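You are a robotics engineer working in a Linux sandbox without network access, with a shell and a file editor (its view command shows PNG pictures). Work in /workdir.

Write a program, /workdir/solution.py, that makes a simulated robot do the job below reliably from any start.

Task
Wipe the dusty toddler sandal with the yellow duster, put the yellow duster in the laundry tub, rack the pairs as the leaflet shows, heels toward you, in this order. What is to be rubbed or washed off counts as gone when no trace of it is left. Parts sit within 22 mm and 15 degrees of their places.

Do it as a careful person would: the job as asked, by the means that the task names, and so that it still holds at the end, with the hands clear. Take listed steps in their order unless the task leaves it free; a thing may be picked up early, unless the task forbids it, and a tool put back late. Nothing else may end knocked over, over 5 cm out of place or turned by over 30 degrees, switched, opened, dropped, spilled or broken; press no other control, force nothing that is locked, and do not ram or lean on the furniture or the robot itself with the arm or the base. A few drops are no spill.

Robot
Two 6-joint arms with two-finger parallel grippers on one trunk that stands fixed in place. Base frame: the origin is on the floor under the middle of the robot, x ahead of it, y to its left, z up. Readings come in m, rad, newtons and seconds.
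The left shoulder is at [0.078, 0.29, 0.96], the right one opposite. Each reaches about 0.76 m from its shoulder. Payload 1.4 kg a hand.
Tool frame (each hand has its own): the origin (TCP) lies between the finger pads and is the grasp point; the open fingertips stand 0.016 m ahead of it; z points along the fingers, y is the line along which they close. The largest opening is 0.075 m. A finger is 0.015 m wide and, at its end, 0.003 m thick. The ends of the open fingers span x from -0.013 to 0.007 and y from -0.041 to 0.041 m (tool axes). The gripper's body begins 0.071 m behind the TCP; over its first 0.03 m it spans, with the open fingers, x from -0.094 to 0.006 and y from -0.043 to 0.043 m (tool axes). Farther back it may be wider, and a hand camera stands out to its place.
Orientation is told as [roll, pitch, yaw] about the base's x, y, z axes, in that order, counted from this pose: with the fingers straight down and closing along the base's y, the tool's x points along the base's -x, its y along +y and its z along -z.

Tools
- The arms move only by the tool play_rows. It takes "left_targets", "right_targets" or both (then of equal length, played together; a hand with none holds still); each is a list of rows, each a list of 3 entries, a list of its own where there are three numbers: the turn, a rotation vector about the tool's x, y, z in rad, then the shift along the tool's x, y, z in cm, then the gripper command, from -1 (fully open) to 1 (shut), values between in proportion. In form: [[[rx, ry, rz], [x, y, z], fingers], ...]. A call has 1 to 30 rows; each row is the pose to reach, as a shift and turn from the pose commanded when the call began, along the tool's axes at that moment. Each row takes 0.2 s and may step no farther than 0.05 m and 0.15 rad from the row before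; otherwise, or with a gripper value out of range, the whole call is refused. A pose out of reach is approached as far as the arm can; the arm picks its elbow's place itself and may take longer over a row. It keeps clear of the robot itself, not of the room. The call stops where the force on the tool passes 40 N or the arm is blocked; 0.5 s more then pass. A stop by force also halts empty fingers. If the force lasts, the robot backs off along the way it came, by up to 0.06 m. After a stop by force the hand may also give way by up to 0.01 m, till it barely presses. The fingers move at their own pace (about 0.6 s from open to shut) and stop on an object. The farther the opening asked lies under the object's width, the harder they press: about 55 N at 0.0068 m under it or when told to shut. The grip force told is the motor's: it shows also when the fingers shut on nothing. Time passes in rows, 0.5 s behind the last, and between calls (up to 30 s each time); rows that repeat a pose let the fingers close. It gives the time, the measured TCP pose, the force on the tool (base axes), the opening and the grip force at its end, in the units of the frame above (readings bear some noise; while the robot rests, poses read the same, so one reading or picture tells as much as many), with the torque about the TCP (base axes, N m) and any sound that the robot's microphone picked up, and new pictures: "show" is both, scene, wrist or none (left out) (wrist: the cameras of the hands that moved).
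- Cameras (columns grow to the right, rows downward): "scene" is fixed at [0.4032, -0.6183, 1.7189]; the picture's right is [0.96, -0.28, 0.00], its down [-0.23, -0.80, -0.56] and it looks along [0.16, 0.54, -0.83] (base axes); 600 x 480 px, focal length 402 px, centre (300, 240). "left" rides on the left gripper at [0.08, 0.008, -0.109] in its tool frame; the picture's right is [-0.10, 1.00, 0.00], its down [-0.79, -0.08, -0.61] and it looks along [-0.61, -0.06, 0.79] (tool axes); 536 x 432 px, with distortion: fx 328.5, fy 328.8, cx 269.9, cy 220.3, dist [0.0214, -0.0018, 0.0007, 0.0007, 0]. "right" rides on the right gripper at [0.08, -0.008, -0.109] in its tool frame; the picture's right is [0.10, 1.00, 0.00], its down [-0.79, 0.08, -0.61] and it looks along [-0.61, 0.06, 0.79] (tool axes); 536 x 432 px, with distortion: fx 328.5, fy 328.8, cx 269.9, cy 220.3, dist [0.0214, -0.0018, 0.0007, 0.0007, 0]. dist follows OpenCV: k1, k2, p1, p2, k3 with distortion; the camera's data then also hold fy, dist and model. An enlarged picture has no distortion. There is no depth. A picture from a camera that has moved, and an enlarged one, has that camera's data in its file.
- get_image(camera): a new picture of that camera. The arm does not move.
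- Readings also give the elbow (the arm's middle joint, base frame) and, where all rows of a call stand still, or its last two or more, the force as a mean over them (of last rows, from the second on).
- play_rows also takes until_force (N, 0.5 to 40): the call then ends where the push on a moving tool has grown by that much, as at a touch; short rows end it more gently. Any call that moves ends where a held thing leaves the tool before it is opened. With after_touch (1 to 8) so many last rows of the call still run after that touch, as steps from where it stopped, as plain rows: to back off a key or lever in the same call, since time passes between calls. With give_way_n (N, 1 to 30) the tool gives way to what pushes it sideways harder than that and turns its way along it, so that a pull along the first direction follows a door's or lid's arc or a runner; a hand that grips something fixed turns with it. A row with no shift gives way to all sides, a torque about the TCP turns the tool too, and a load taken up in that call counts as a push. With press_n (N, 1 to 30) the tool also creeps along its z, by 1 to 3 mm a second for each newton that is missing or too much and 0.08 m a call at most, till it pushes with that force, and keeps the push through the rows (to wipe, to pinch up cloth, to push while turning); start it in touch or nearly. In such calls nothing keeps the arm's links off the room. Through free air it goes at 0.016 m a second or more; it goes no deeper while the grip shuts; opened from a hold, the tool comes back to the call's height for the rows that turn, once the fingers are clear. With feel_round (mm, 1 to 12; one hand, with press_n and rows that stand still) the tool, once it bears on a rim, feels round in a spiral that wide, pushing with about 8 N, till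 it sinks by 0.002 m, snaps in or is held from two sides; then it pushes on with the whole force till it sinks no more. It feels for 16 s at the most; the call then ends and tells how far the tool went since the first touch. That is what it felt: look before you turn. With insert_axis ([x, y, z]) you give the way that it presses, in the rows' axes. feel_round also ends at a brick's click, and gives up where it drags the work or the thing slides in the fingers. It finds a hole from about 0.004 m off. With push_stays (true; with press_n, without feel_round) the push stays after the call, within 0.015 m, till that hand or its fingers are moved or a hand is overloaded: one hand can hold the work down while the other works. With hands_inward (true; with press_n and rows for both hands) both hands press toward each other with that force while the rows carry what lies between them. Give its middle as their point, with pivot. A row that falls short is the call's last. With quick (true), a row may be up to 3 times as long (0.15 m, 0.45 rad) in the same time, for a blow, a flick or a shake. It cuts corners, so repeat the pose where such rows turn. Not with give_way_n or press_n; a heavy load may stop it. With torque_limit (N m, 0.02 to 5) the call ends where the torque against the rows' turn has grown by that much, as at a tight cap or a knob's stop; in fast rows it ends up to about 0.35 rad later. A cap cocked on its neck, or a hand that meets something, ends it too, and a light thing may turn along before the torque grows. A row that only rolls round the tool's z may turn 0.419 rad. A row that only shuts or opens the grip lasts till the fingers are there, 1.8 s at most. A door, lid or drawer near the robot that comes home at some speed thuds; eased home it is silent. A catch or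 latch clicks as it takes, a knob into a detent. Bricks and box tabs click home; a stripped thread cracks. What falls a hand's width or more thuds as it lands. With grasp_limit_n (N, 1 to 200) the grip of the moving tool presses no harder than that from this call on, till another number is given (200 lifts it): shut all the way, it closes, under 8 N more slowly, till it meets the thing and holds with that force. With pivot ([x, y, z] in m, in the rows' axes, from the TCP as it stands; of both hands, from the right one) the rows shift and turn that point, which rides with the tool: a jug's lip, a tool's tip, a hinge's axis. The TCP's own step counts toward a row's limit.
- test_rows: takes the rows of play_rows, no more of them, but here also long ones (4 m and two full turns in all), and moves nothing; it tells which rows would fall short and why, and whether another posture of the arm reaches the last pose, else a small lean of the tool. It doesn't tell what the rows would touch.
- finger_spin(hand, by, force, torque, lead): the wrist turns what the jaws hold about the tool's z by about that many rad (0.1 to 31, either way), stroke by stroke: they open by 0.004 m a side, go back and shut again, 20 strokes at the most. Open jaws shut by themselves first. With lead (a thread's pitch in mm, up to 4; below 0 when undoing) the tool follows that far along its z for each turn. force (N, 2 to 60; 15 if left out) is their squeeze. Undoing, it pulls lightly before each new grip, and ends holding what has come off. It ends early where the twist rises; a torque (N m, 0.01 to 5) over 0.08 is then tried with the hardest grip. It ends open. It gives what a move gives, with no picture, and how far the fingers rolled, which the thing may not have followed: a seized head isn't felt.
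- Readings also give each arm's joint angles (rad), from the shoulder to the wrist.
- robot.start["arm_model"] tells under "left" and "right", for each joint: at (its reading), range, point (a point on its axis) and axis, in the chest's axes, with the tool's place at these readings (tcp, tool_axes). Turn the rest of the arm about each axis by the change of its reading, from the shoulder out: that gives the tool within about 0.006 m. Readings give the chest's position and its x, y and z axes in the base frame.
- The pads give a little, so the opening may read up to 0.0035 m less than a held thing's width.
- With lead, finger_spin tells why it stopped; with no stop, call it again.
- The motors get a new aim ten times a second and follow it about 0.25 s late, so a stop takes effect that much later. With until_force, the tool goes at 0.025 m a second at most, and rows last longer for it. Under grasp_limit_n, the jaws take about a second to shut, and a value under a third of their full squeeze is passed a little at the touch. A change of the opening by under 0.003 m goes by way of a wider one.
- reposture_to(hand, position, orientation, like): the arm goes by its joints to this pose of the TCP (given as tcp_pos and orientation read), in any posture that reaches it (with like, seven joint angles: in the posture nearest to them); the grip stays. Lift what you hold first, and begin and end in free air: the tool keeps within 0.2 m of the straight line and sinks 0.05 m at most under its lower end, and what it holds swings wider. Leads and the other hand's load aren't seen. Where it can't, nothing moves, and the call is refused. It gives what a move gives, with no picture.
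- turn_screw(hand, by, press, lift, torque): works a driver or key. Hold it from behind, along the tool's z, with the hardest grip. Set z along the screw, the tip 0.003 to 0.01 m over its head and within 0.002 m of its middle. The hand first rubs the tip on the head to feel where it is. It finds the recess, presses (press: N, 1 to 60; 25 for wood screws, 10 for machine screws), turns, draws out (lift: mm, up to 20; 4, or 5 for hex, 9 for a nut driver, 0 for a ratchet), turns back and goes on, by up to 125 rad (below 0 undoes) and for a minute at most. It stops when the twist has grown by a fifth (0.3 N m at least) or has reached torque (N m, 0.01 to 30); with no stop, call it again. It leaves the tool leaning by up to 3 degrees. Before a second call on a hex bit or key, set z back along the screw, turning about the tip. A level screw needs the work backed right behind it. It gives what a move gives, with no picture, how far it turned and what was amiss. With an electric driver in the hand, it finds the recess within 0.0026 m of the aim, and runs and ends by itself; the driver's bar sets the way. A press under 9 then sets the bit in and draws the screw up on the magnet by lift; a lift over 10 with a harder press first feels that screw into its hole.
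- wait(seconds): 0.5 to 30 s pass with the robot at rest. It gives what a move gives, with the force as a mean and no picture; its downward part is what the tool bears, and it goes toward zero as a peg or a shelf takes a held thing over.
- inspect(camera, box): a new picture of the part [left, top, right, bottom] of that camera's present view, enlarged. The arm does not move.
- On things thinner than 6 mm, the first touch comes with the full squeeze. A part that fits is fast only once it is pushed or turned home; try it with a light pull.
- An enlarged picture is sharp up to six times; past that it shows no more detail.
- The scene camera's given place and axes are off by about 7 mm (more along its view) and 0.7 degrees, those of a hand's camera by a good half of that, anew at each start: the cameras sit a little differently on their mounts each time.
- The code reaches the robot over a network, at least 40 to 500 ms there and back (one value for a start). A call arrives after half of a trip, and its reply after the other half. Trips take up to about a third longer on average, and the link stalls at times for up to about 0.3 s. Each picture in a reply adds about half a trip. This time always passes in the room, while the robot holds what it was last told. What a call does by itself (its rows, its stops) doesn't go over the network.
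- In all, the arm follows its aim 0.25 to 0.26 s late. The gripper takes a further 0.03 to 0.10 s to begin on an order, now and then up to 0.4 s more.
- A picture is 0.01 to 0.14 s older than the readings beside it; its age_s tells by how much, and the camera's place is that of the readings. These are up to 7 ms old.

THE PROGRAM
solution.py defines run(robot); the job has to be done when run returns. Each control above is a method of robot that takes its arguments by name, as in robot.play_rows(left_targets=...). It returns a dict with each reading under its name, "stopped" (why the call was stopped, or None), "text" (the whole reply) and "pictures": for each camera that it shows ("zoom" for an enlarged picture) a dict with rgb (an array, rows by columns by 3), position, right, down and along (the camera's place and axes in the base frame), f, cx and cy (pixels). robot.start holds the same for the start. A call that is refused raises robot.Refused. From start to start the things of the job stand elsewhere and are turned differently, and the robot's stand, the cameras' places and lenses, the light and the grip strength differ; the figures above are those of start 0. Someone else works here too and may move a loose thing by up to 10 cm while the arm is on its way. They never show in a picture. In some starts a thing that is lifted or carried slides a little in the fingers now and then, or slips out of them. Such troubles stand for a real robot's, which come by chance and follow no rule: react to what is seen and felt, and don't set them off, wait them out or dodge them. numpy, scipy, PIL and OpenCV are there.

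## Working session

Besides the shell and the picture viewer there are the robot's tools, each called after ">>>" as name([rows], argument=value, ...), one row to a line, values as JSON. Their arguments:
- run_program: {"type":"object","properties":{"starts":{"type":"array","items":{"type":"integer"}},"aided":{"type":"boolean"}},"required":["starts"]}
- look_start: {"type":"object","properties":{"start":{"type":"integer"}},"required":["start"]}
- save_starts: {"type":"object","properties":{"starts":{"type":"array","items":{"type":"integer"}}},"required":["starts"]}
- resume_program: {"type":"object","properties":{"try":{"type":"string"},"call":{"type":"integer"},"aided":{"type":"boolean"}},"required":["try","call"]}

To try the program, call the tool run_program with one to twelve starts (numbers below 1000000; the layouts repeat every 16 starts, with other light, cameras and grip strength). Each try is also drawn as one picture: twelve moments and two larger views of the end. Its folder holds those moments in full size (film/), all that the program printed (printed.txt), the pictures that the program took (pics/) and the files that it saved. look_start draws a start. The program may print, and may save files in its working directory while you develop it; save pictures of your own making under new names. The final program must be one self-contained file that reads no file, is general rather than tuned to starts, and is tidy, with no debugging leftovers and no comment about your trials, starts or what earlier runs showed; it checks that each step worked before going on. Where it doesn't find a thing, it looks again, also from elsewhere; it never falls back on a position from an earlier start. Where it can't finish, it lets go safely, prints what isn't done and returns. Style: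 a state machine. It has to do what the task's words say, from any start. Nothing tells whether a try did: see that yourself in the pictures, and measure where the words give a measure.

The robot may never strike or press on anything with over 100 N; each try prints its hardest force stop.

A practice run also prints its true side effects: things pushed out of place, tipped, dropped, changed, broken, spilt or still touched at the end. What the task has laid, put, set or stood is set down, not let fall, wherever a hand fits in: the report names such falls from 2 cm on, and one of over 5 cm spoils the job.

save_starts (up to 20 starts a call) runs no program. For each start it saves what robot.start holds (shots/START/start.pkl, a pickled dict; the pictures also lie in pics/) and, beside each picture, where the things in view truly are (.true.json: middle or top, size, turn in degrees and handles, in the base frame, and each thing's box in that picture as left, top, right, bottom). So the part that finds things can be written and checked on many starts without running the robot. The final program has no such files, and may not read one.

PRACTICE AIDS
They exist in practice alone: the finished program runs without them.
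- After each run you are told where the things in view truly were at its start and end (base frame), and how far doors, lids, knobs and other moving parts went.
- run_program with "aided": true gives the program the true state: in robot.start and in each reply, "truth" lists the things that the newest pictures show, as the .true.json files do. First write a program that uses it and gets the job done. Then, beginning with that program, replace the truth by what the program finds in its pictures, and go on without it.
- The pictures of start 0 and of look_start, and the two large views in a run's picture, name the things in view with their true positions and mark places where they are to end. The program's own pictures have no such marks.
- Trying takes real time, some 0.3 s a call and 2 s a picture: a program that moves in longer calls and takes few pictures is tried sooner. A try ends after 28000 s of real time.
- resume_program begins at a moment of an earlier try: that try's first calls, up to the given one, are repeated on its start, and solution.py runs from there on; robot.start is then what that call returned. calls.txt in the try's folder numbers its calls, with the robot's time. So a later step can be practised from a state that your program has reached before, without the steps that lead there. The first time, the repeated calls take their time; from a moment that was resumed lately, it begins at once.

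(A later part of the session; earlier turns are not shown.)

>>> run_program(starts=[1012,1013,1014,1015,1016,1017,1018,1019,1020,1021,1022,1023])

```text
start 1012: the program ran to its end; ended at 776 s after 462 calls; force stops 0; side effects: none; picture: runs/046_start1012/film.png
truly, at the start (base frame, m): yellow duster middle [0.732, 0.449, 0.751]; dusty toddler sandal middle [0.521, 0.136, 0.763], turned -90.0 degrees; tub top [0.776, -0.411, 0.744], turned -93.0 degrees; toddler clog middle [0.538, 0.223, 0.765], turned -83.0 degrees; toddler clog middle [0.473, 0.469, 0.765], turned 18.0 degrees; toddler sandal middle [0.542, -0.143, 0.763], turned -85.0 degrees; toddler trainer middle [0.559, -0.306, 0.775], turned -89.0 degrees; toddler trainer middle [0.522, 0.322, 0.775], turned -74.0 degrees; toddler slip-on middle [0.569, -0.457, 0.767], turned -117.0 degrees; toddler slip-on middle [0.533, 0.006, 0.767], turned -63.0 degrees
truly, at the end (base frame, m): yellow duster middle [0.756, -0.383, 0.759]; dusty toddler sandal middle [0.719, 0.155, 0.803], turned -90.0 degrees; tub top [0.776, -0.411, 0.744], turned -93.0 degrees; toddler clog middle [0.719, 0.305, 0.805], turned -90.0 degrees; toddler clog middle [0.717, 0.236, 0.805], turned -89.0 degrees; toddler sandal middle [0.712, 0.088, 0.803], turned -90.0 degrees; toddler trainer middle [0.712, 0.012, 0.815], turned -89.0 degrees; toddler trainer middle [0.717, -0.057, 0.815], turned -91.0 degrees; toddler slip-on middle [0.71, -0.134, 0.807], turned -90.0 degrees; toddler slip-on middle [0.711, -0.2, 0.807], turned -89.0 degrees
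PLACE: the left trainer does not come down on the rack
Done.

start 1013: the program ran to its end; ended at 671 s after 399 calls; force stops 0; side effects: none; picture: runs/046_start1013/film.png
truly, at the start (base frame, m): yellow duster middle [0.732, 0.449, 0.751]; dusty toddler sandal middle [0.515, 0.106, 0.763], turned -81.0 degrees; tub top [0.677, -0.401, 0.744], turned -83.0 degrees; toddler clog middle [0.522, 0.211, 0.765], turned -84.0 degrees; toddler clog middle [0.519, 0.477, 0.765], turned -112.0 degrees; toddler sandal middle [0.501, -0.087, 0.763], turned 74.0 degrees; toddler trainer middle [0.532, -0.221, 0.775], turned -88.0 degrees; toddler trainer middle [0.529, 0.35, 0.775], turned -76.0 degrees; toddler slip-on middle [0.501, -0.393, 0.767], turned -7.0 degrees; toddler slip-on middle [0.546, 0.007, 0.767], turned -86.0 degrees
truly, at the end (base frame, m): yellow duster middle [0.681, -0.394, 0.76]; dusty toddler sandal middle [0.718, 0.155, 0.803], turned -89.0 degrees; tub top [0.677, -0.401, 0.744], turned -83.0 degrees; toddler clog middle [0.716, 0.301, 0.805], turned -90.0 degrees; toddler clog middle [0.714, 0.234, 0.805], turned -90.0 degrees; toddler sandal middle [0.718, 0.087, 0.803], turned -90.0 degrees; toddler trainer middle [0.705, 0.012, 0.815], turned -86.0 degrees; toddler trainer middle [0.712, -0.058, 0.815], turned -91.0 degrees; toddler slip-on middle [0.714, -0.135, 0.807], turned -90.0 degrees; toddler slip-on middle [0.713, -0.201, 0.807], turned -90.0 degrees
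Done.

start 1014: the program ran to its end; ended at 760 s after 413 calls; force stops 0; side effects: none; picture: runs/046_start1014/film.png
truly, at the start (base frame, m): yellow duster middle [0.732, 0.449, 0.751]; dusty toddler sandal middle [0.52, 0.111, 0.763], turned -97.0 degrees; tub top [0.786, -0.39, 0.744], turned -98.0 degrees; toddler clog middle [0.543, 0.21, 0.765], turned -78.0 degrees; toddler clog middle [0.522, 0.486, 0.765], turned -3.0 degrees; toddler sandal middle [0.538, -0.096, 0.763], turned -94.0 degrees; toddler trainer middle [0.531, -0.213, 0.775], turned -106.0 degrees; toddler trainer middle [0.536, 0.307, 0.775], turned -99.0 degrees; toddler slip-on middle [0.551, -0.392, 0.767], turned -58.0 degrees; toddler slip-on middle [0.533, -0.01, 0.767], turned -85.0 degrees
truly, at the end (base frame, m): yellow duster middle [0.776, -0.382, 0.759]; dusty toddler sandal middle [0.714, 0.155, 0.803], turned -89.0 degrees; toddler clog middle [0.715, 0.304, 0.805], turned -90.0 degrees; toddler clog middle [0.717, 0.235, 0.805], turned -89.0 degrees; toddler sandal middle [0.712, 0.09, 0.803], turned -90.0 degrees; toddler trainer middle [0.711, 0.009, 0.815], turned -90.0 degrees; toddler trainer middle [0.715, -0.05, 0.815], turned -85.0 degrees; toddler slip-on middle [0.717, -0.137, 0.807], turned -91.0 degrees; toddler slip-on middle [0.718, -0.204, 0.807], turned -92.0 degrees
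Done.

start 1015: the program ran to its end; ended at 717 s after 405 calls; force stops 0; side effects: none; picture: runs/046_start1015/film.png
truly, at the start (base frame, m): yellow duster middle [0.732, 0.449, 0.751]; dusty toddler sandal middle [0.52, 0.118, 0.763], turned -101.0 degrees; tub top [0.743, -0.406, 0.744], turned -84.0 degrees; toddler clog middle [0.534, 0.208, 0.765], turned -89.0 degrees; toddler clog middle [0.55, 0.503, 0.765], turned 162.0 degrees; toddler sandal middle [0.54, -0.109, 0.763], turned -84.0 degrees; toddler trainer middle [0.534, -0.201, 0.775], turned -84.0 degrees; toddler trainer middle [0.517, 0.302, 0.775], turned -101.0 degrees; toddler slip-on middle [0.495, -0.361, 0.767], turned -7.0 degrees; toddler slip-on middle [0.517, 0.004, 0.767], turned -101.0 degrees
truly, at the end (base frame, m): yellow duster middle [0.72, -0.396, 0.764]; dusty toddler sandal middle [0.712, 0.155, 0.803], turned -88.0 degrees; tub top [0.743, -0.406, 0.744], turned -84.0 degrees; toddler clog middle [0.714, 0.302, 0.805], turned -89.0 degrees; toddler clog middle [0.709, 0.234, 0.805], turned -89.0 degrees; toddler sandal middle [0.713, 0.085, 0.803], turned -91.0 degrees; toddler trainer middle [0.714, 0.01, 0.815], turned -89.0 degrees; toddler trainer middle [0.717, -0.056, 0.815], turned -86.0 degrees; toddler slip-on middle [0.713, -0.134, 0.807], turned -90.0 degrees; toddler slip-on middle [0.715, -0.202, 0.807], turned -90.0 degrees
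Done.

start 1016: the program ran to its end; ended at 735 s after 447 calls; force stops 0; side effects: none; picture: runs/046_start1016/film.png
truly, at the start (base frame, m): yellow duster middle [0.732, 0.449, 0.751]; dusty toddler sandal middle [0.535, 0.102, 0.763], turned -82.0 degrees; tub top [0.76, -0.406, 0.744], turned -79.0 degrees; toddler clog middle [0.512, 0.219, 0.765], turned -70.0 degrees; toddler clog middle [0.519, 0.503, 0.765], turned 40.0 degrees; toddler sandal middle [0.517, -0.116, 0.763], turned -88.0 degrees; toddler trainer middle [0.53, -0.243, 0.775], turned -108.0 degrees; toddler trainer middle [0.524, 0.337, 0.775], turned -106.0 degrees; toddler slip-on middle [0.541, -0.403, 0.767], turned -90.0 degrees; toddler slip-on middle [0.545, 0.019, 0.767], turned -90.0 degrees
truly, at the end (base frame, m): yellow duster middle [0.733, -0.385, 0.77]; dusty toddler sandal middle [0.716, 0.153, 0.803], turned -89.0 degrees; tub top [0.76, -0.406, 0.744], turned -79.0 degrees; toddler clog middle [0.709, 0.305, 0.805], turned -88.0 degrees; toddler clog middle [0.713, 0.235, 0.805], turned -88.0 degrees; toddler sandal middle [0.714, 0.087, 0.803], turned -90.0 degrees; toddler trainer middle [0.715, 0.004, 0.815], turned -95.0 degrees; toddler trainer middle [0.712, -0.057, 0.815], turned -89.0 degrees; toddler slip-on middle [0.717, -0.137, 0.807], turned -91.0 degrees; toddler slip-on middle [0.715, -0.203, 0.807], turned -89.0 degrees
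Done.

start 1017: the program ran to its end; ended at 785 s after 447 calls; force stops 0; side effects: none; picture: runs/046_start1017/film.png
truly, at the start (base frame, m): yellow duster middle [0.732, 0.449, 0.751]; dusty toddler sandal middle [0.516, 0.097, 0.763], turned -100.0 degrees; tub top [0.752, -0.388, 0.744], turned -92.0 degrees; toddler clog middle [0.514, 0.243, 0.765], turned -91.0 degrees; toddler clog middle [0.517, 0.484, 0.765], turned 1.0 degrees; toddler sandal middle [0.537, -0.136, 0.763], turned -90.0 degrees; toddler trainer middle [0.533, -0.23, 0.775], turned -105.0 degrees; toddler trainer middle [0.53, 0.325, 0.775], turned -97.0 degrees; toddler slip-on middle [0.532, -0.393, 0.767], turned 72.0 degrees; toddler slip-on middle [0.535, -0.021, 0.767], turned -83.0 degrees
truly, at the end (base frame, m): yellow duster middle [0.751, -0.379, 0.759]; dusty toddler sandal middle [0.715, 0.155, 0.803], turned -89.0 degrees; tub top [0.752, -0.388, 0.744], turned -92.0 degrees; toddler clog middle [0.717, 0.3, 0.805], turned -91.0 degrees; toddler clog middle [0.713, 0.233, 0.805], turned -94.0 degrees; toddler sandal middle [0.718, 0.088, 0.803], turned -88.0 degrees; toddler trainer middle [0.707, 0.009, 0.815], turned -91.0 degrees; toddler trainer middle [0.713, -0.055, 0.815], turned -89.0 degrees; toddler slip-on middle [0.715, -0.138, 0.807], turned -90.0 degrees; toddler slip-on middle [0.714, -0.205, 0.807], turned -89.0 degrees
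Done.

start 1018: the program ran to its end; ended at 874 s after 461 calls; force stops 0; side effects: none; picture: runs/046_start1018/film.png
truly, at the start (base frame, m): yellow duster middle [0.682, 0.399, 0.751]; dusty toddler sandal middle [0.469, 0.052, 0.763], turned -85.0 degrees; tub top [0.744, -0.46, 0.744], turned -96.0 degrees; toddler clog middle [0.499, 0.168, 0.765], turned -93.0 degrees; toddler clog middle [0.497, 0.475, 0.765], turned 69.0 degrees; toddler sandal middle [0.469, -0.173, 0.763], turned -90.0 degrees; toddler trainer middle [0.465, -0.274, 0.775], turned -94.0 degrees; toddler trainer middle [0.472, 0.266, 0.775], turned -89.0 degrees; toddler slip-on middle [0.535, -0.433, 0.767], turned 91.0 degrees; toddler slip-on middle [0.492, -0.041, 0.767], turned 81.0 degrees
truly, at the end (base frame, m): yellow duster middle [0.76, -0.485, 0.756]; dusty toddler sandal middle [0.662, 0.106, 0.803], turned -89.0 degrees; tub top [0.744, -0.46, 0.744], turned -96.0 degrees; toddler clog middle [0.662, 0.253, 0.805], turned -89.0 degrees; toddler clog middle [0.664, 0.185, 0.805], turned -89.0 degrees; toddler sandal middle [0.663, 0.035, 0.803], turned -92.0 degrees; toddler trainer middle [0.661, -0.041, 0.815], turned -88.0 degrees; toddler trainer middle [0.663, -0.107, 0.815], turned -89.0 degrees; toddler slip-on middle [0.665, -0.185, 0.807], turned -89.0 degrees; toddler slip-on middle [0.663, -0.253, 0.807], turned -89.0 degrees
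Done.

start 1019: the program ran to its end; ended at 717 s after 413 calls; force stops 0; side effects: none; picture: runs/046_start1019/film.png
truly, at the start (base frame, m): yellow duster middle [0.632, 0.349, 0.751]; dusty toddler sandal middle [0.441, -0.016, 0.763], turned -94.0 degrees; tub top [0.756, -0.49, 0.744], turned -59.0 degrees; toddler clog middle [0.432, 0.125, 0.765], turned -71.0 degrees; toddler clog middle [0.447, 0.363, 0.765], turned -86.0 degrees; toddler sandal middle [0.394, -0.229, 0.763], turned 21.0 degrees; toddler trainer middle [0.483, -0.528, 0.775], turned -121.0 degrees; toddler trainer middle [0.421, 0.227, 0.775], turned 89.0 degrees; toddler slip-on middle [0.464, -0.416, 0.767], turned -92.0 degrees; toddler slip-on middle [0.423, -0.103, 0.767], turned 88.0 degrees; toddler shoe rack middle [0.621, -0.05, 0.771], turned -90.0 degrees
truly, at the end (base frame, m): yellow duster middle [0.785, -0.519, 0.761]; dusty toddler sandal middle [0.613, 0.054, 0.803], turned -88.0 degrees; tub top [0.756, -0.49, 0.744], turned -59.0 degrees; toddler clog middle [0.613, 0.2, 0.805], turned -89.0 degrees; toddler clog middle [0.614, 0.135, 0.805], turned -91.0 degrees; toddler sandal middle [0.613, -0.016, 0.803], turned -92.0 degrees; toddler trainer middle [0.616, -0.091, 0.815], turned -89.0 degrees; toddler trainer middle [0.616, -0.154, 0.815], turned -89.0 degrees; toddler slip-on middle [0.615, -0.239, 0.807], turned -91.0 degrees; toddler slip-on middle [0.616, -0.305, 0.807], turned -91.0 degrees
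Done.

start 1020: the program ran to its end; ended at 742 s after 452 calls; force stops 0; side effects: none; picture: runs/046_start1020/film.png
truly, at the start (base frame, m): yellow duster middle [0.732, 0.449, 0.751]; dusty toddler sandal middle [0.528, 0.122, 0.763], turned -102.0 degrees; tub top [0.783, -0.384, 0.744], turned -95.0 degrees; toddler clog middle [0.527, 0.219, 0.765], turned -90.0 degrees; toddler clog middle [0.58, 0.52, 0.765], turned -35.0 degrees; toddler sandal middle [0.52, -0.12, 0.763], turned 76.0 degrees; toddler trainer middle [0.538, -0.22, 0.775], turned -84.0 degrees; toddler trainer middle [0.53, 0.297, 0.775], turned -85.0 degrees; toddler slip-on middle [0.522, -0.379, 0.767], turned 86.0 degrees; toddler slip-on middle [0.528, 0.004, 0.767], turned -83.0 degrees
truly, at the end (base frame, m): yellow duster middle [0.761, -0.364, 0.762]; dusty toddler sandal middle [0.716, 0.158, 0.803], turned -89.0 degrees; tub top [0.783, -0.384, 0.744], turned -95.0 degrees; toddler clog middle [0.713, 0.304, 0.805], turned -90.0 degrees; toddler clog middle [0.716, 0.236, 0.805], turned -89.0 degrees; toddler sandal middle [0.718, 0.085, 0.803], turned -91.0 degrees; toddler trainer middle [0.716, 0.012, 0.815], turned -89.0 degrees; toddler trainer middle [0.715, -0.055, 0.815], turned -88.0 degrees; toddler slip-on middle [0.718, -0.14, 0.807], turned -89.0 degrees; toddler slip-on middle [0.716, -0.206, 0.807], turned -91.0 degrees
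Done.

start 1021: the program ran to its end; ended at 739 s after 420 calls; force stops 0; side effects: none; picture: runs/046_start1021/film.png
truly, at the start (base frame, m): yellow duster middle [0.682, 0.399, 0.751]; dusty toddler sandal middle [0.488, 0.085, 0.763], turned -91.0 degrees; tub top [0.761, -0.43, 0.744], turned -75.0 degrees; toddler clog middle [0.491, 0.17, 0.765], turned -91.0 degrees; toddler clog middle [0.56, 0.486, 0.765], turned -9.0 degrees; toddler sandal middle [0.487, -0.14, 0.763], turned -84.0 degrees; toddler trainer middle [0.48, -0.297, 0.775], turned -61.0 degrees; toddler trainer middle [0.486, 0.255, 0.775], turned -90.0 degrees; toddler slip-on middle [0.553, -0.48, 0.767], turned 143.0 degrees; toddler slip-on middle [0.473, -0.038, 0.767], turned 67.0 degrees; toddler shoe rack middle [0.671, 0.0, 0.771], turned -90.0 degrees
truly, at the end (base frame, m): yellow duster middle [0.777, -0.438, 0.757]; dusty toddler sandal middle [0.661, 0.108, 0.803], turned -89.0 degrees; tub top [0.761, -0.43, 0.744], turned -75.0 degrees; toddler clog middle [0.667, 0.254, 0.805], turned -90.0 degrees; toddler clog middle [0.661, 0.186, 0.805], turned -90.0 degrees; toddler sandal middle [0.662, 0.034, 0.803], turned -90.0 degrees; toddler trainer middle [0.668, -0.039, 0.815], turned -92.0 degrees; toddler trainer middle [0.664, -0.106, 0.815], turned -89.0 degrees; toddler slip-on middle [0.666, -0.184, 0.807], turned -90.0 degrees; toddler slip-on middle [0.66, -0.253, 0.807], turned -90.0 degrees
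Done.

start 1022: the program ran to its end; ended at 591 s after 374 calls; force stops 0; side effects: none; picture: runs/046_start1022/film.png
truly, at the start (base frame, m): yellow duster middle [0.682, 0.399, 0.751]; dusty toddler sandal middle [0.472, 0.073, 0.763], turned -84.0 degrees; tub top [0.673, -0.444, 0.744], turned -95.0 degrees; toddler clog middle [0.469, 0.179, 0.765], turned -75.0 degrees; toddler clog middle [0.541, 0.473, 0.765], turned -63.0 degrees; toddler sandal middle [0.487, -0.162, 0.763], turned -88.0 degrees; toddler trainer middle [0.455, -0.293, 0.775], turned -100.0 degrees; toddler trainer middle [0.492, 0.295, 0.775], turned -109.0 degrees; toddler slip-on middle [0.482, -0.424, 0.767], turned -138.0 degrees; toddler slip-on middle [0.481, -0.071, 0.767], turned 90.0 degrees; toddler shoe rack middle [0.671, 0.0, 0.771], turned -90.0 degrees
truly, at the end (base frame, m): yellow duster middle [0.672, -0.433, 0.76]; dusty toddler sandal middle [0.661, 0.106, 0.803], turned -89.0 degrees; tub top [0.673, -0.444, 0.744], turned -95.0 degrees; toddler clog middle [0.66, 0.254, 0.805], turned -90.0 degrees; toddler clog middle [0.661, 0.185, 0.805], turned -90.0 degrees; toddler sandal middle [0.668, 0.036, 0.803], turned -90.0 degrees; toddler trainer middle [0.661, -0.042, 0.815], turned -90.0 degrees; toddler trainer middle [0.659, -0.107, 0.815], turned -92.0 degrees; toddler slip-on middle [0.666, -0.183, 0.807], turned -90.0 degrees; toddler slip-on middle [0.658, -0.251, 0.807], turned -89.0 degrees
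PICK: the right sandal has moved
Done.

start 1023: the program ran to its end; ended at 690 s after 441 calls; force stops 0; side effects: none; picture: runs/046_start1023/film.png
truly, at the start (base frame, m): yellow duster middle [0.732, 0.449, 0.751]; dusty toddler sandal middle [0.527, 0.118, 0.763], turned -85.0 degrees; tub top [0.764, -0.381, 0.744], turned -93.0 degrees; toddler clog middle [0.514, 0.226, 0.765], turned -89.0 degrees; toddler clog middle [0.516, 0.527, 0.765], turned 6.0 degrees; toddler sandal middle [0.533, -0.149, 0.763], turned -90.0 degrees; toddler trainer middle [0.525, -0.235, 0.775], turned -92.0 degrees; toddler trainer middle [0.531, 0.311, 0.775], turned -89.0 degrees; toddler slip-on middle [0.533, -0.326, 0.767], turned 98.0 degrees; toddler slip-on middle [0.53, 0.018, 0.767], turned -97.0 degrees
truly, at the end (base frame, m): yellow duster middle [0.743, -0.392, 0.769]; dusty toddler sandal middle [0.714, 0.152, 0.803], turned -89.0 degrees; tub top [0.764, -0.381, 0.744], turned -93.0 degrees; toddler clog middle [0.714, 0.301, 0.805], turned -88.0 degrees; toddler clog middle [0.714, 0.231, 0.805], turned -90.0 degrees; toddler sandal middle [0.713, 0.086, 0.803], turned -89.0 degrees; toddler trainer middle [0.715, 0.012, 0.815], turned -88.0 degrees; toddler trainer middle [0.711, -0.058, 0.815], turned -91.0 degrees; toddler slip-on middle [0.715, -0.133, 0.807], turned -91.0 degrees; toddler slip-on middle [0.714, -0.203, 0.807], turned -91.0 degrees
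Done.
```

```bash
cd /workdir && python3 dev/final2.py 'runs/046_*' && cmp solution.py runs/046_start1012/solution.py && cmp solution.py runs/045_start1000/solution.py && echo same; grep -n -i -E "truth|open\(|pickle|import os|start [0-9]|trial|debug" solution.py
```

```text
same
```

View /workdir/dev/a.png

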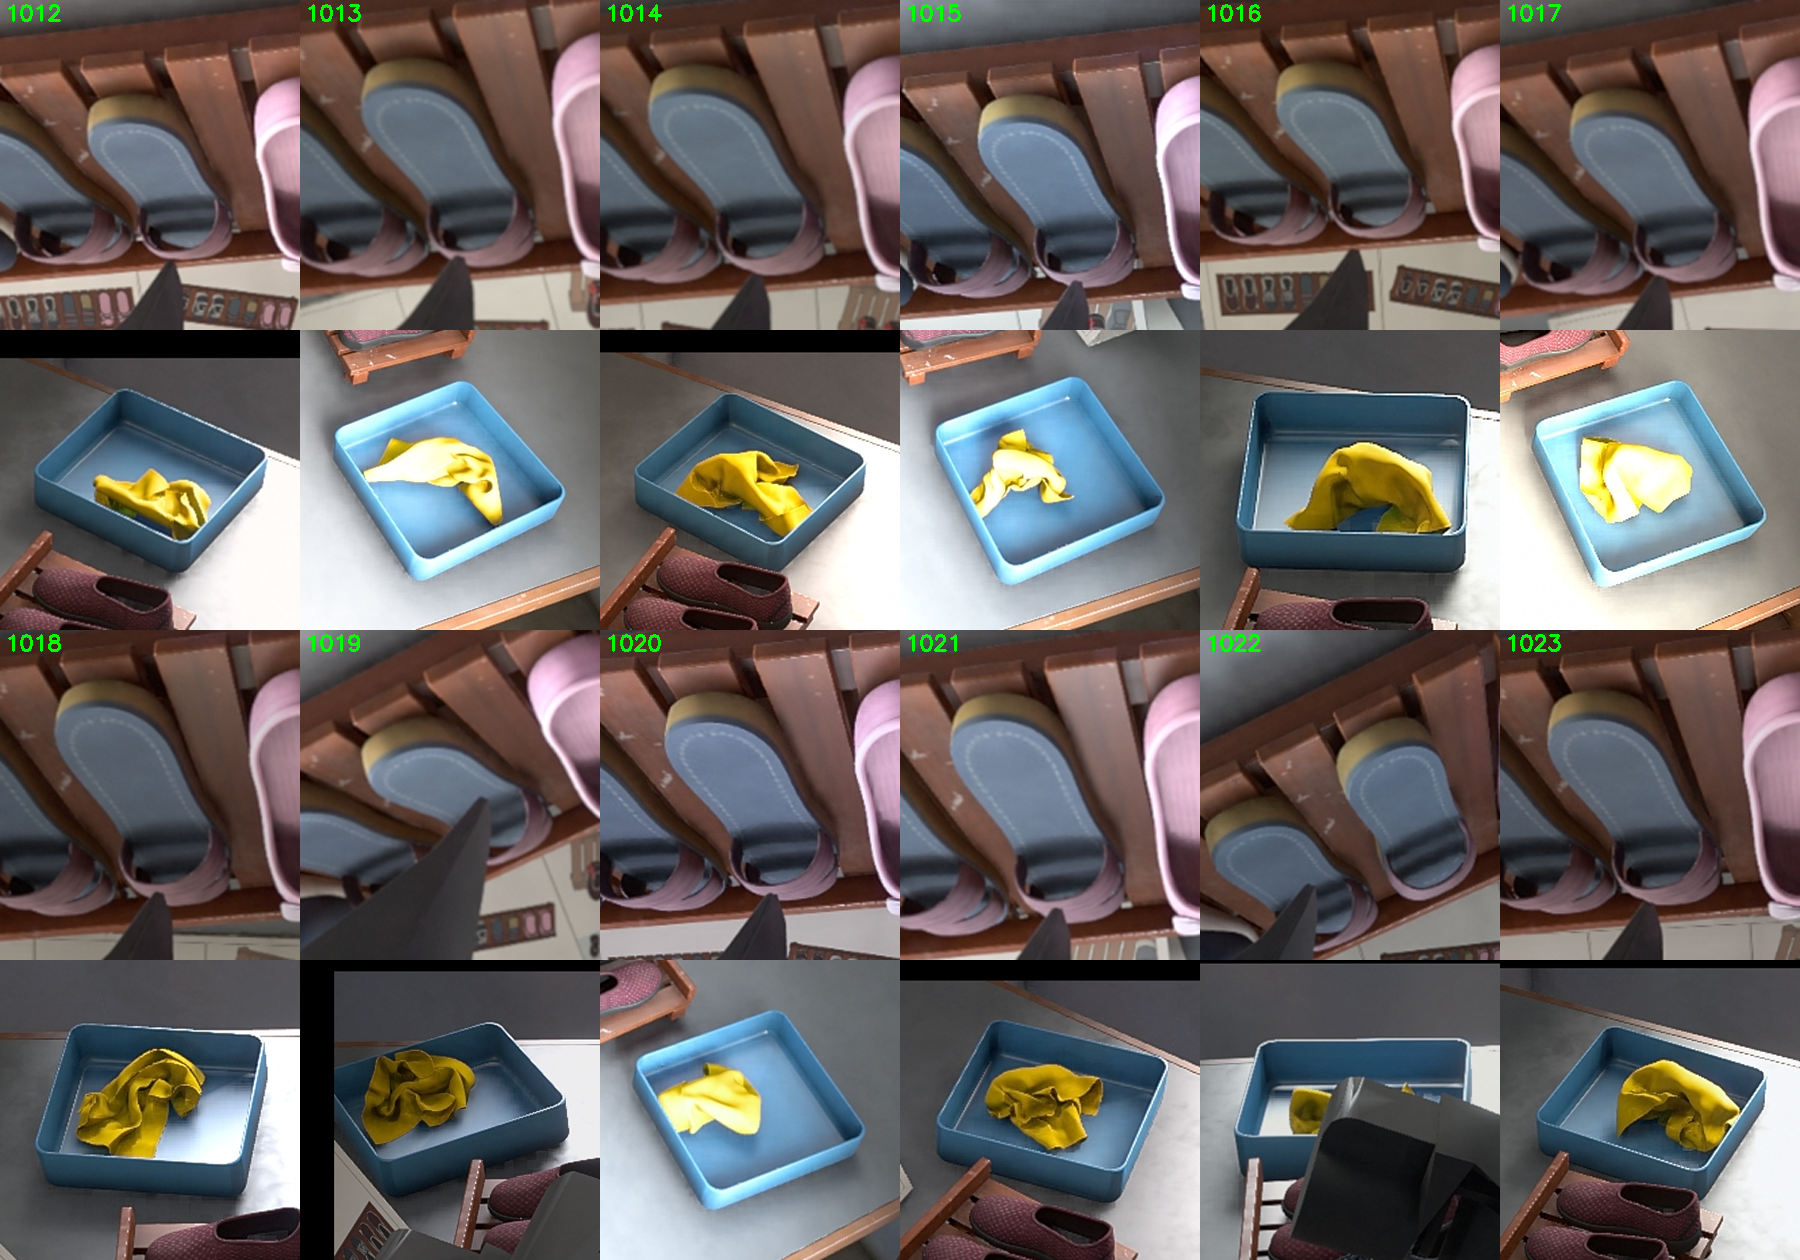

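```bash
cd /workdir && for r in 045_start1000 045_start1001 045_start1003 045_start1004 046_start1012; do echo $r $(ls runs/$r/film | tr '\n' ' '); done; grep -v -E "play_rows$|inspect$|get_image$" runs/045_start100[0134]/calls.txt runs/046_start1012/calls.txt | cut -c1-200 | head -20; cat > /tmp/m.py <<'EOF'
import cv2,glob,numpy as np
rows=[]
for r in ['045_start1001','045_start1003','045_start1004','046_start1012','046_start1022']:
    F=sorted(glob.glob(f'/workdir/runs/{r}/film/*.png'))[-5:]
    row=[]
    for f in F:
        im=cv2.resize(cv2.imread(f),(380,304),interpolation=cv2.INTER_AREA); cv2.putText(im,r[-4:]+' '+f.split('_')[-1][:-4],(4,16),0,.55,(0,255,0),2); row.append(im)
    rows.append(np.hstack(row))
cv2.imwrite('/workdir/dev/a.png',np.vstack(rows))
EOF
python3 /tmp/m.py
```

```text
045_start1000 00_0s.png 01_40s.png 02_64s.png 03_108s.png 04_167s.png 05_234s.png 06_291s.png 07_411s.png 08_567s.png 09_742s.png 10_823s.png 11_959s.png
045_start1001 00_0s.png 01_33s.png 02_61s.png 03_106s.png 04_142s.png 05_197s.png 06_244s.png 07_335s.png 08_420s.png 09_580s.png 10_682s.png 11_770s.png
045_start1003 00_0s.png 01_29s.png 02_66s.png 03_97s.png 04_130s.png 05_183s.png 06_227s.png 07_321s.png 08_397s.png 09_494s.png 10_677s.png 11_748s.png
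045_start1004 00_0s.png 01_40s.png 02_79s.png 03_103s.png 04_137s.png 05_171s.png 06_241s.png 07_300s.png 08_373s.png 09_465s.png 10_640s.png 11_718s.png
046_start1012 00_0s.png 01_32s.png 02_59s.png 03_102s.png 04_145s.png 05_181s.png 06_256s.png 07_321s.png 08_442s.png 09_608s.png 10_679s.png 11_776s.png
```

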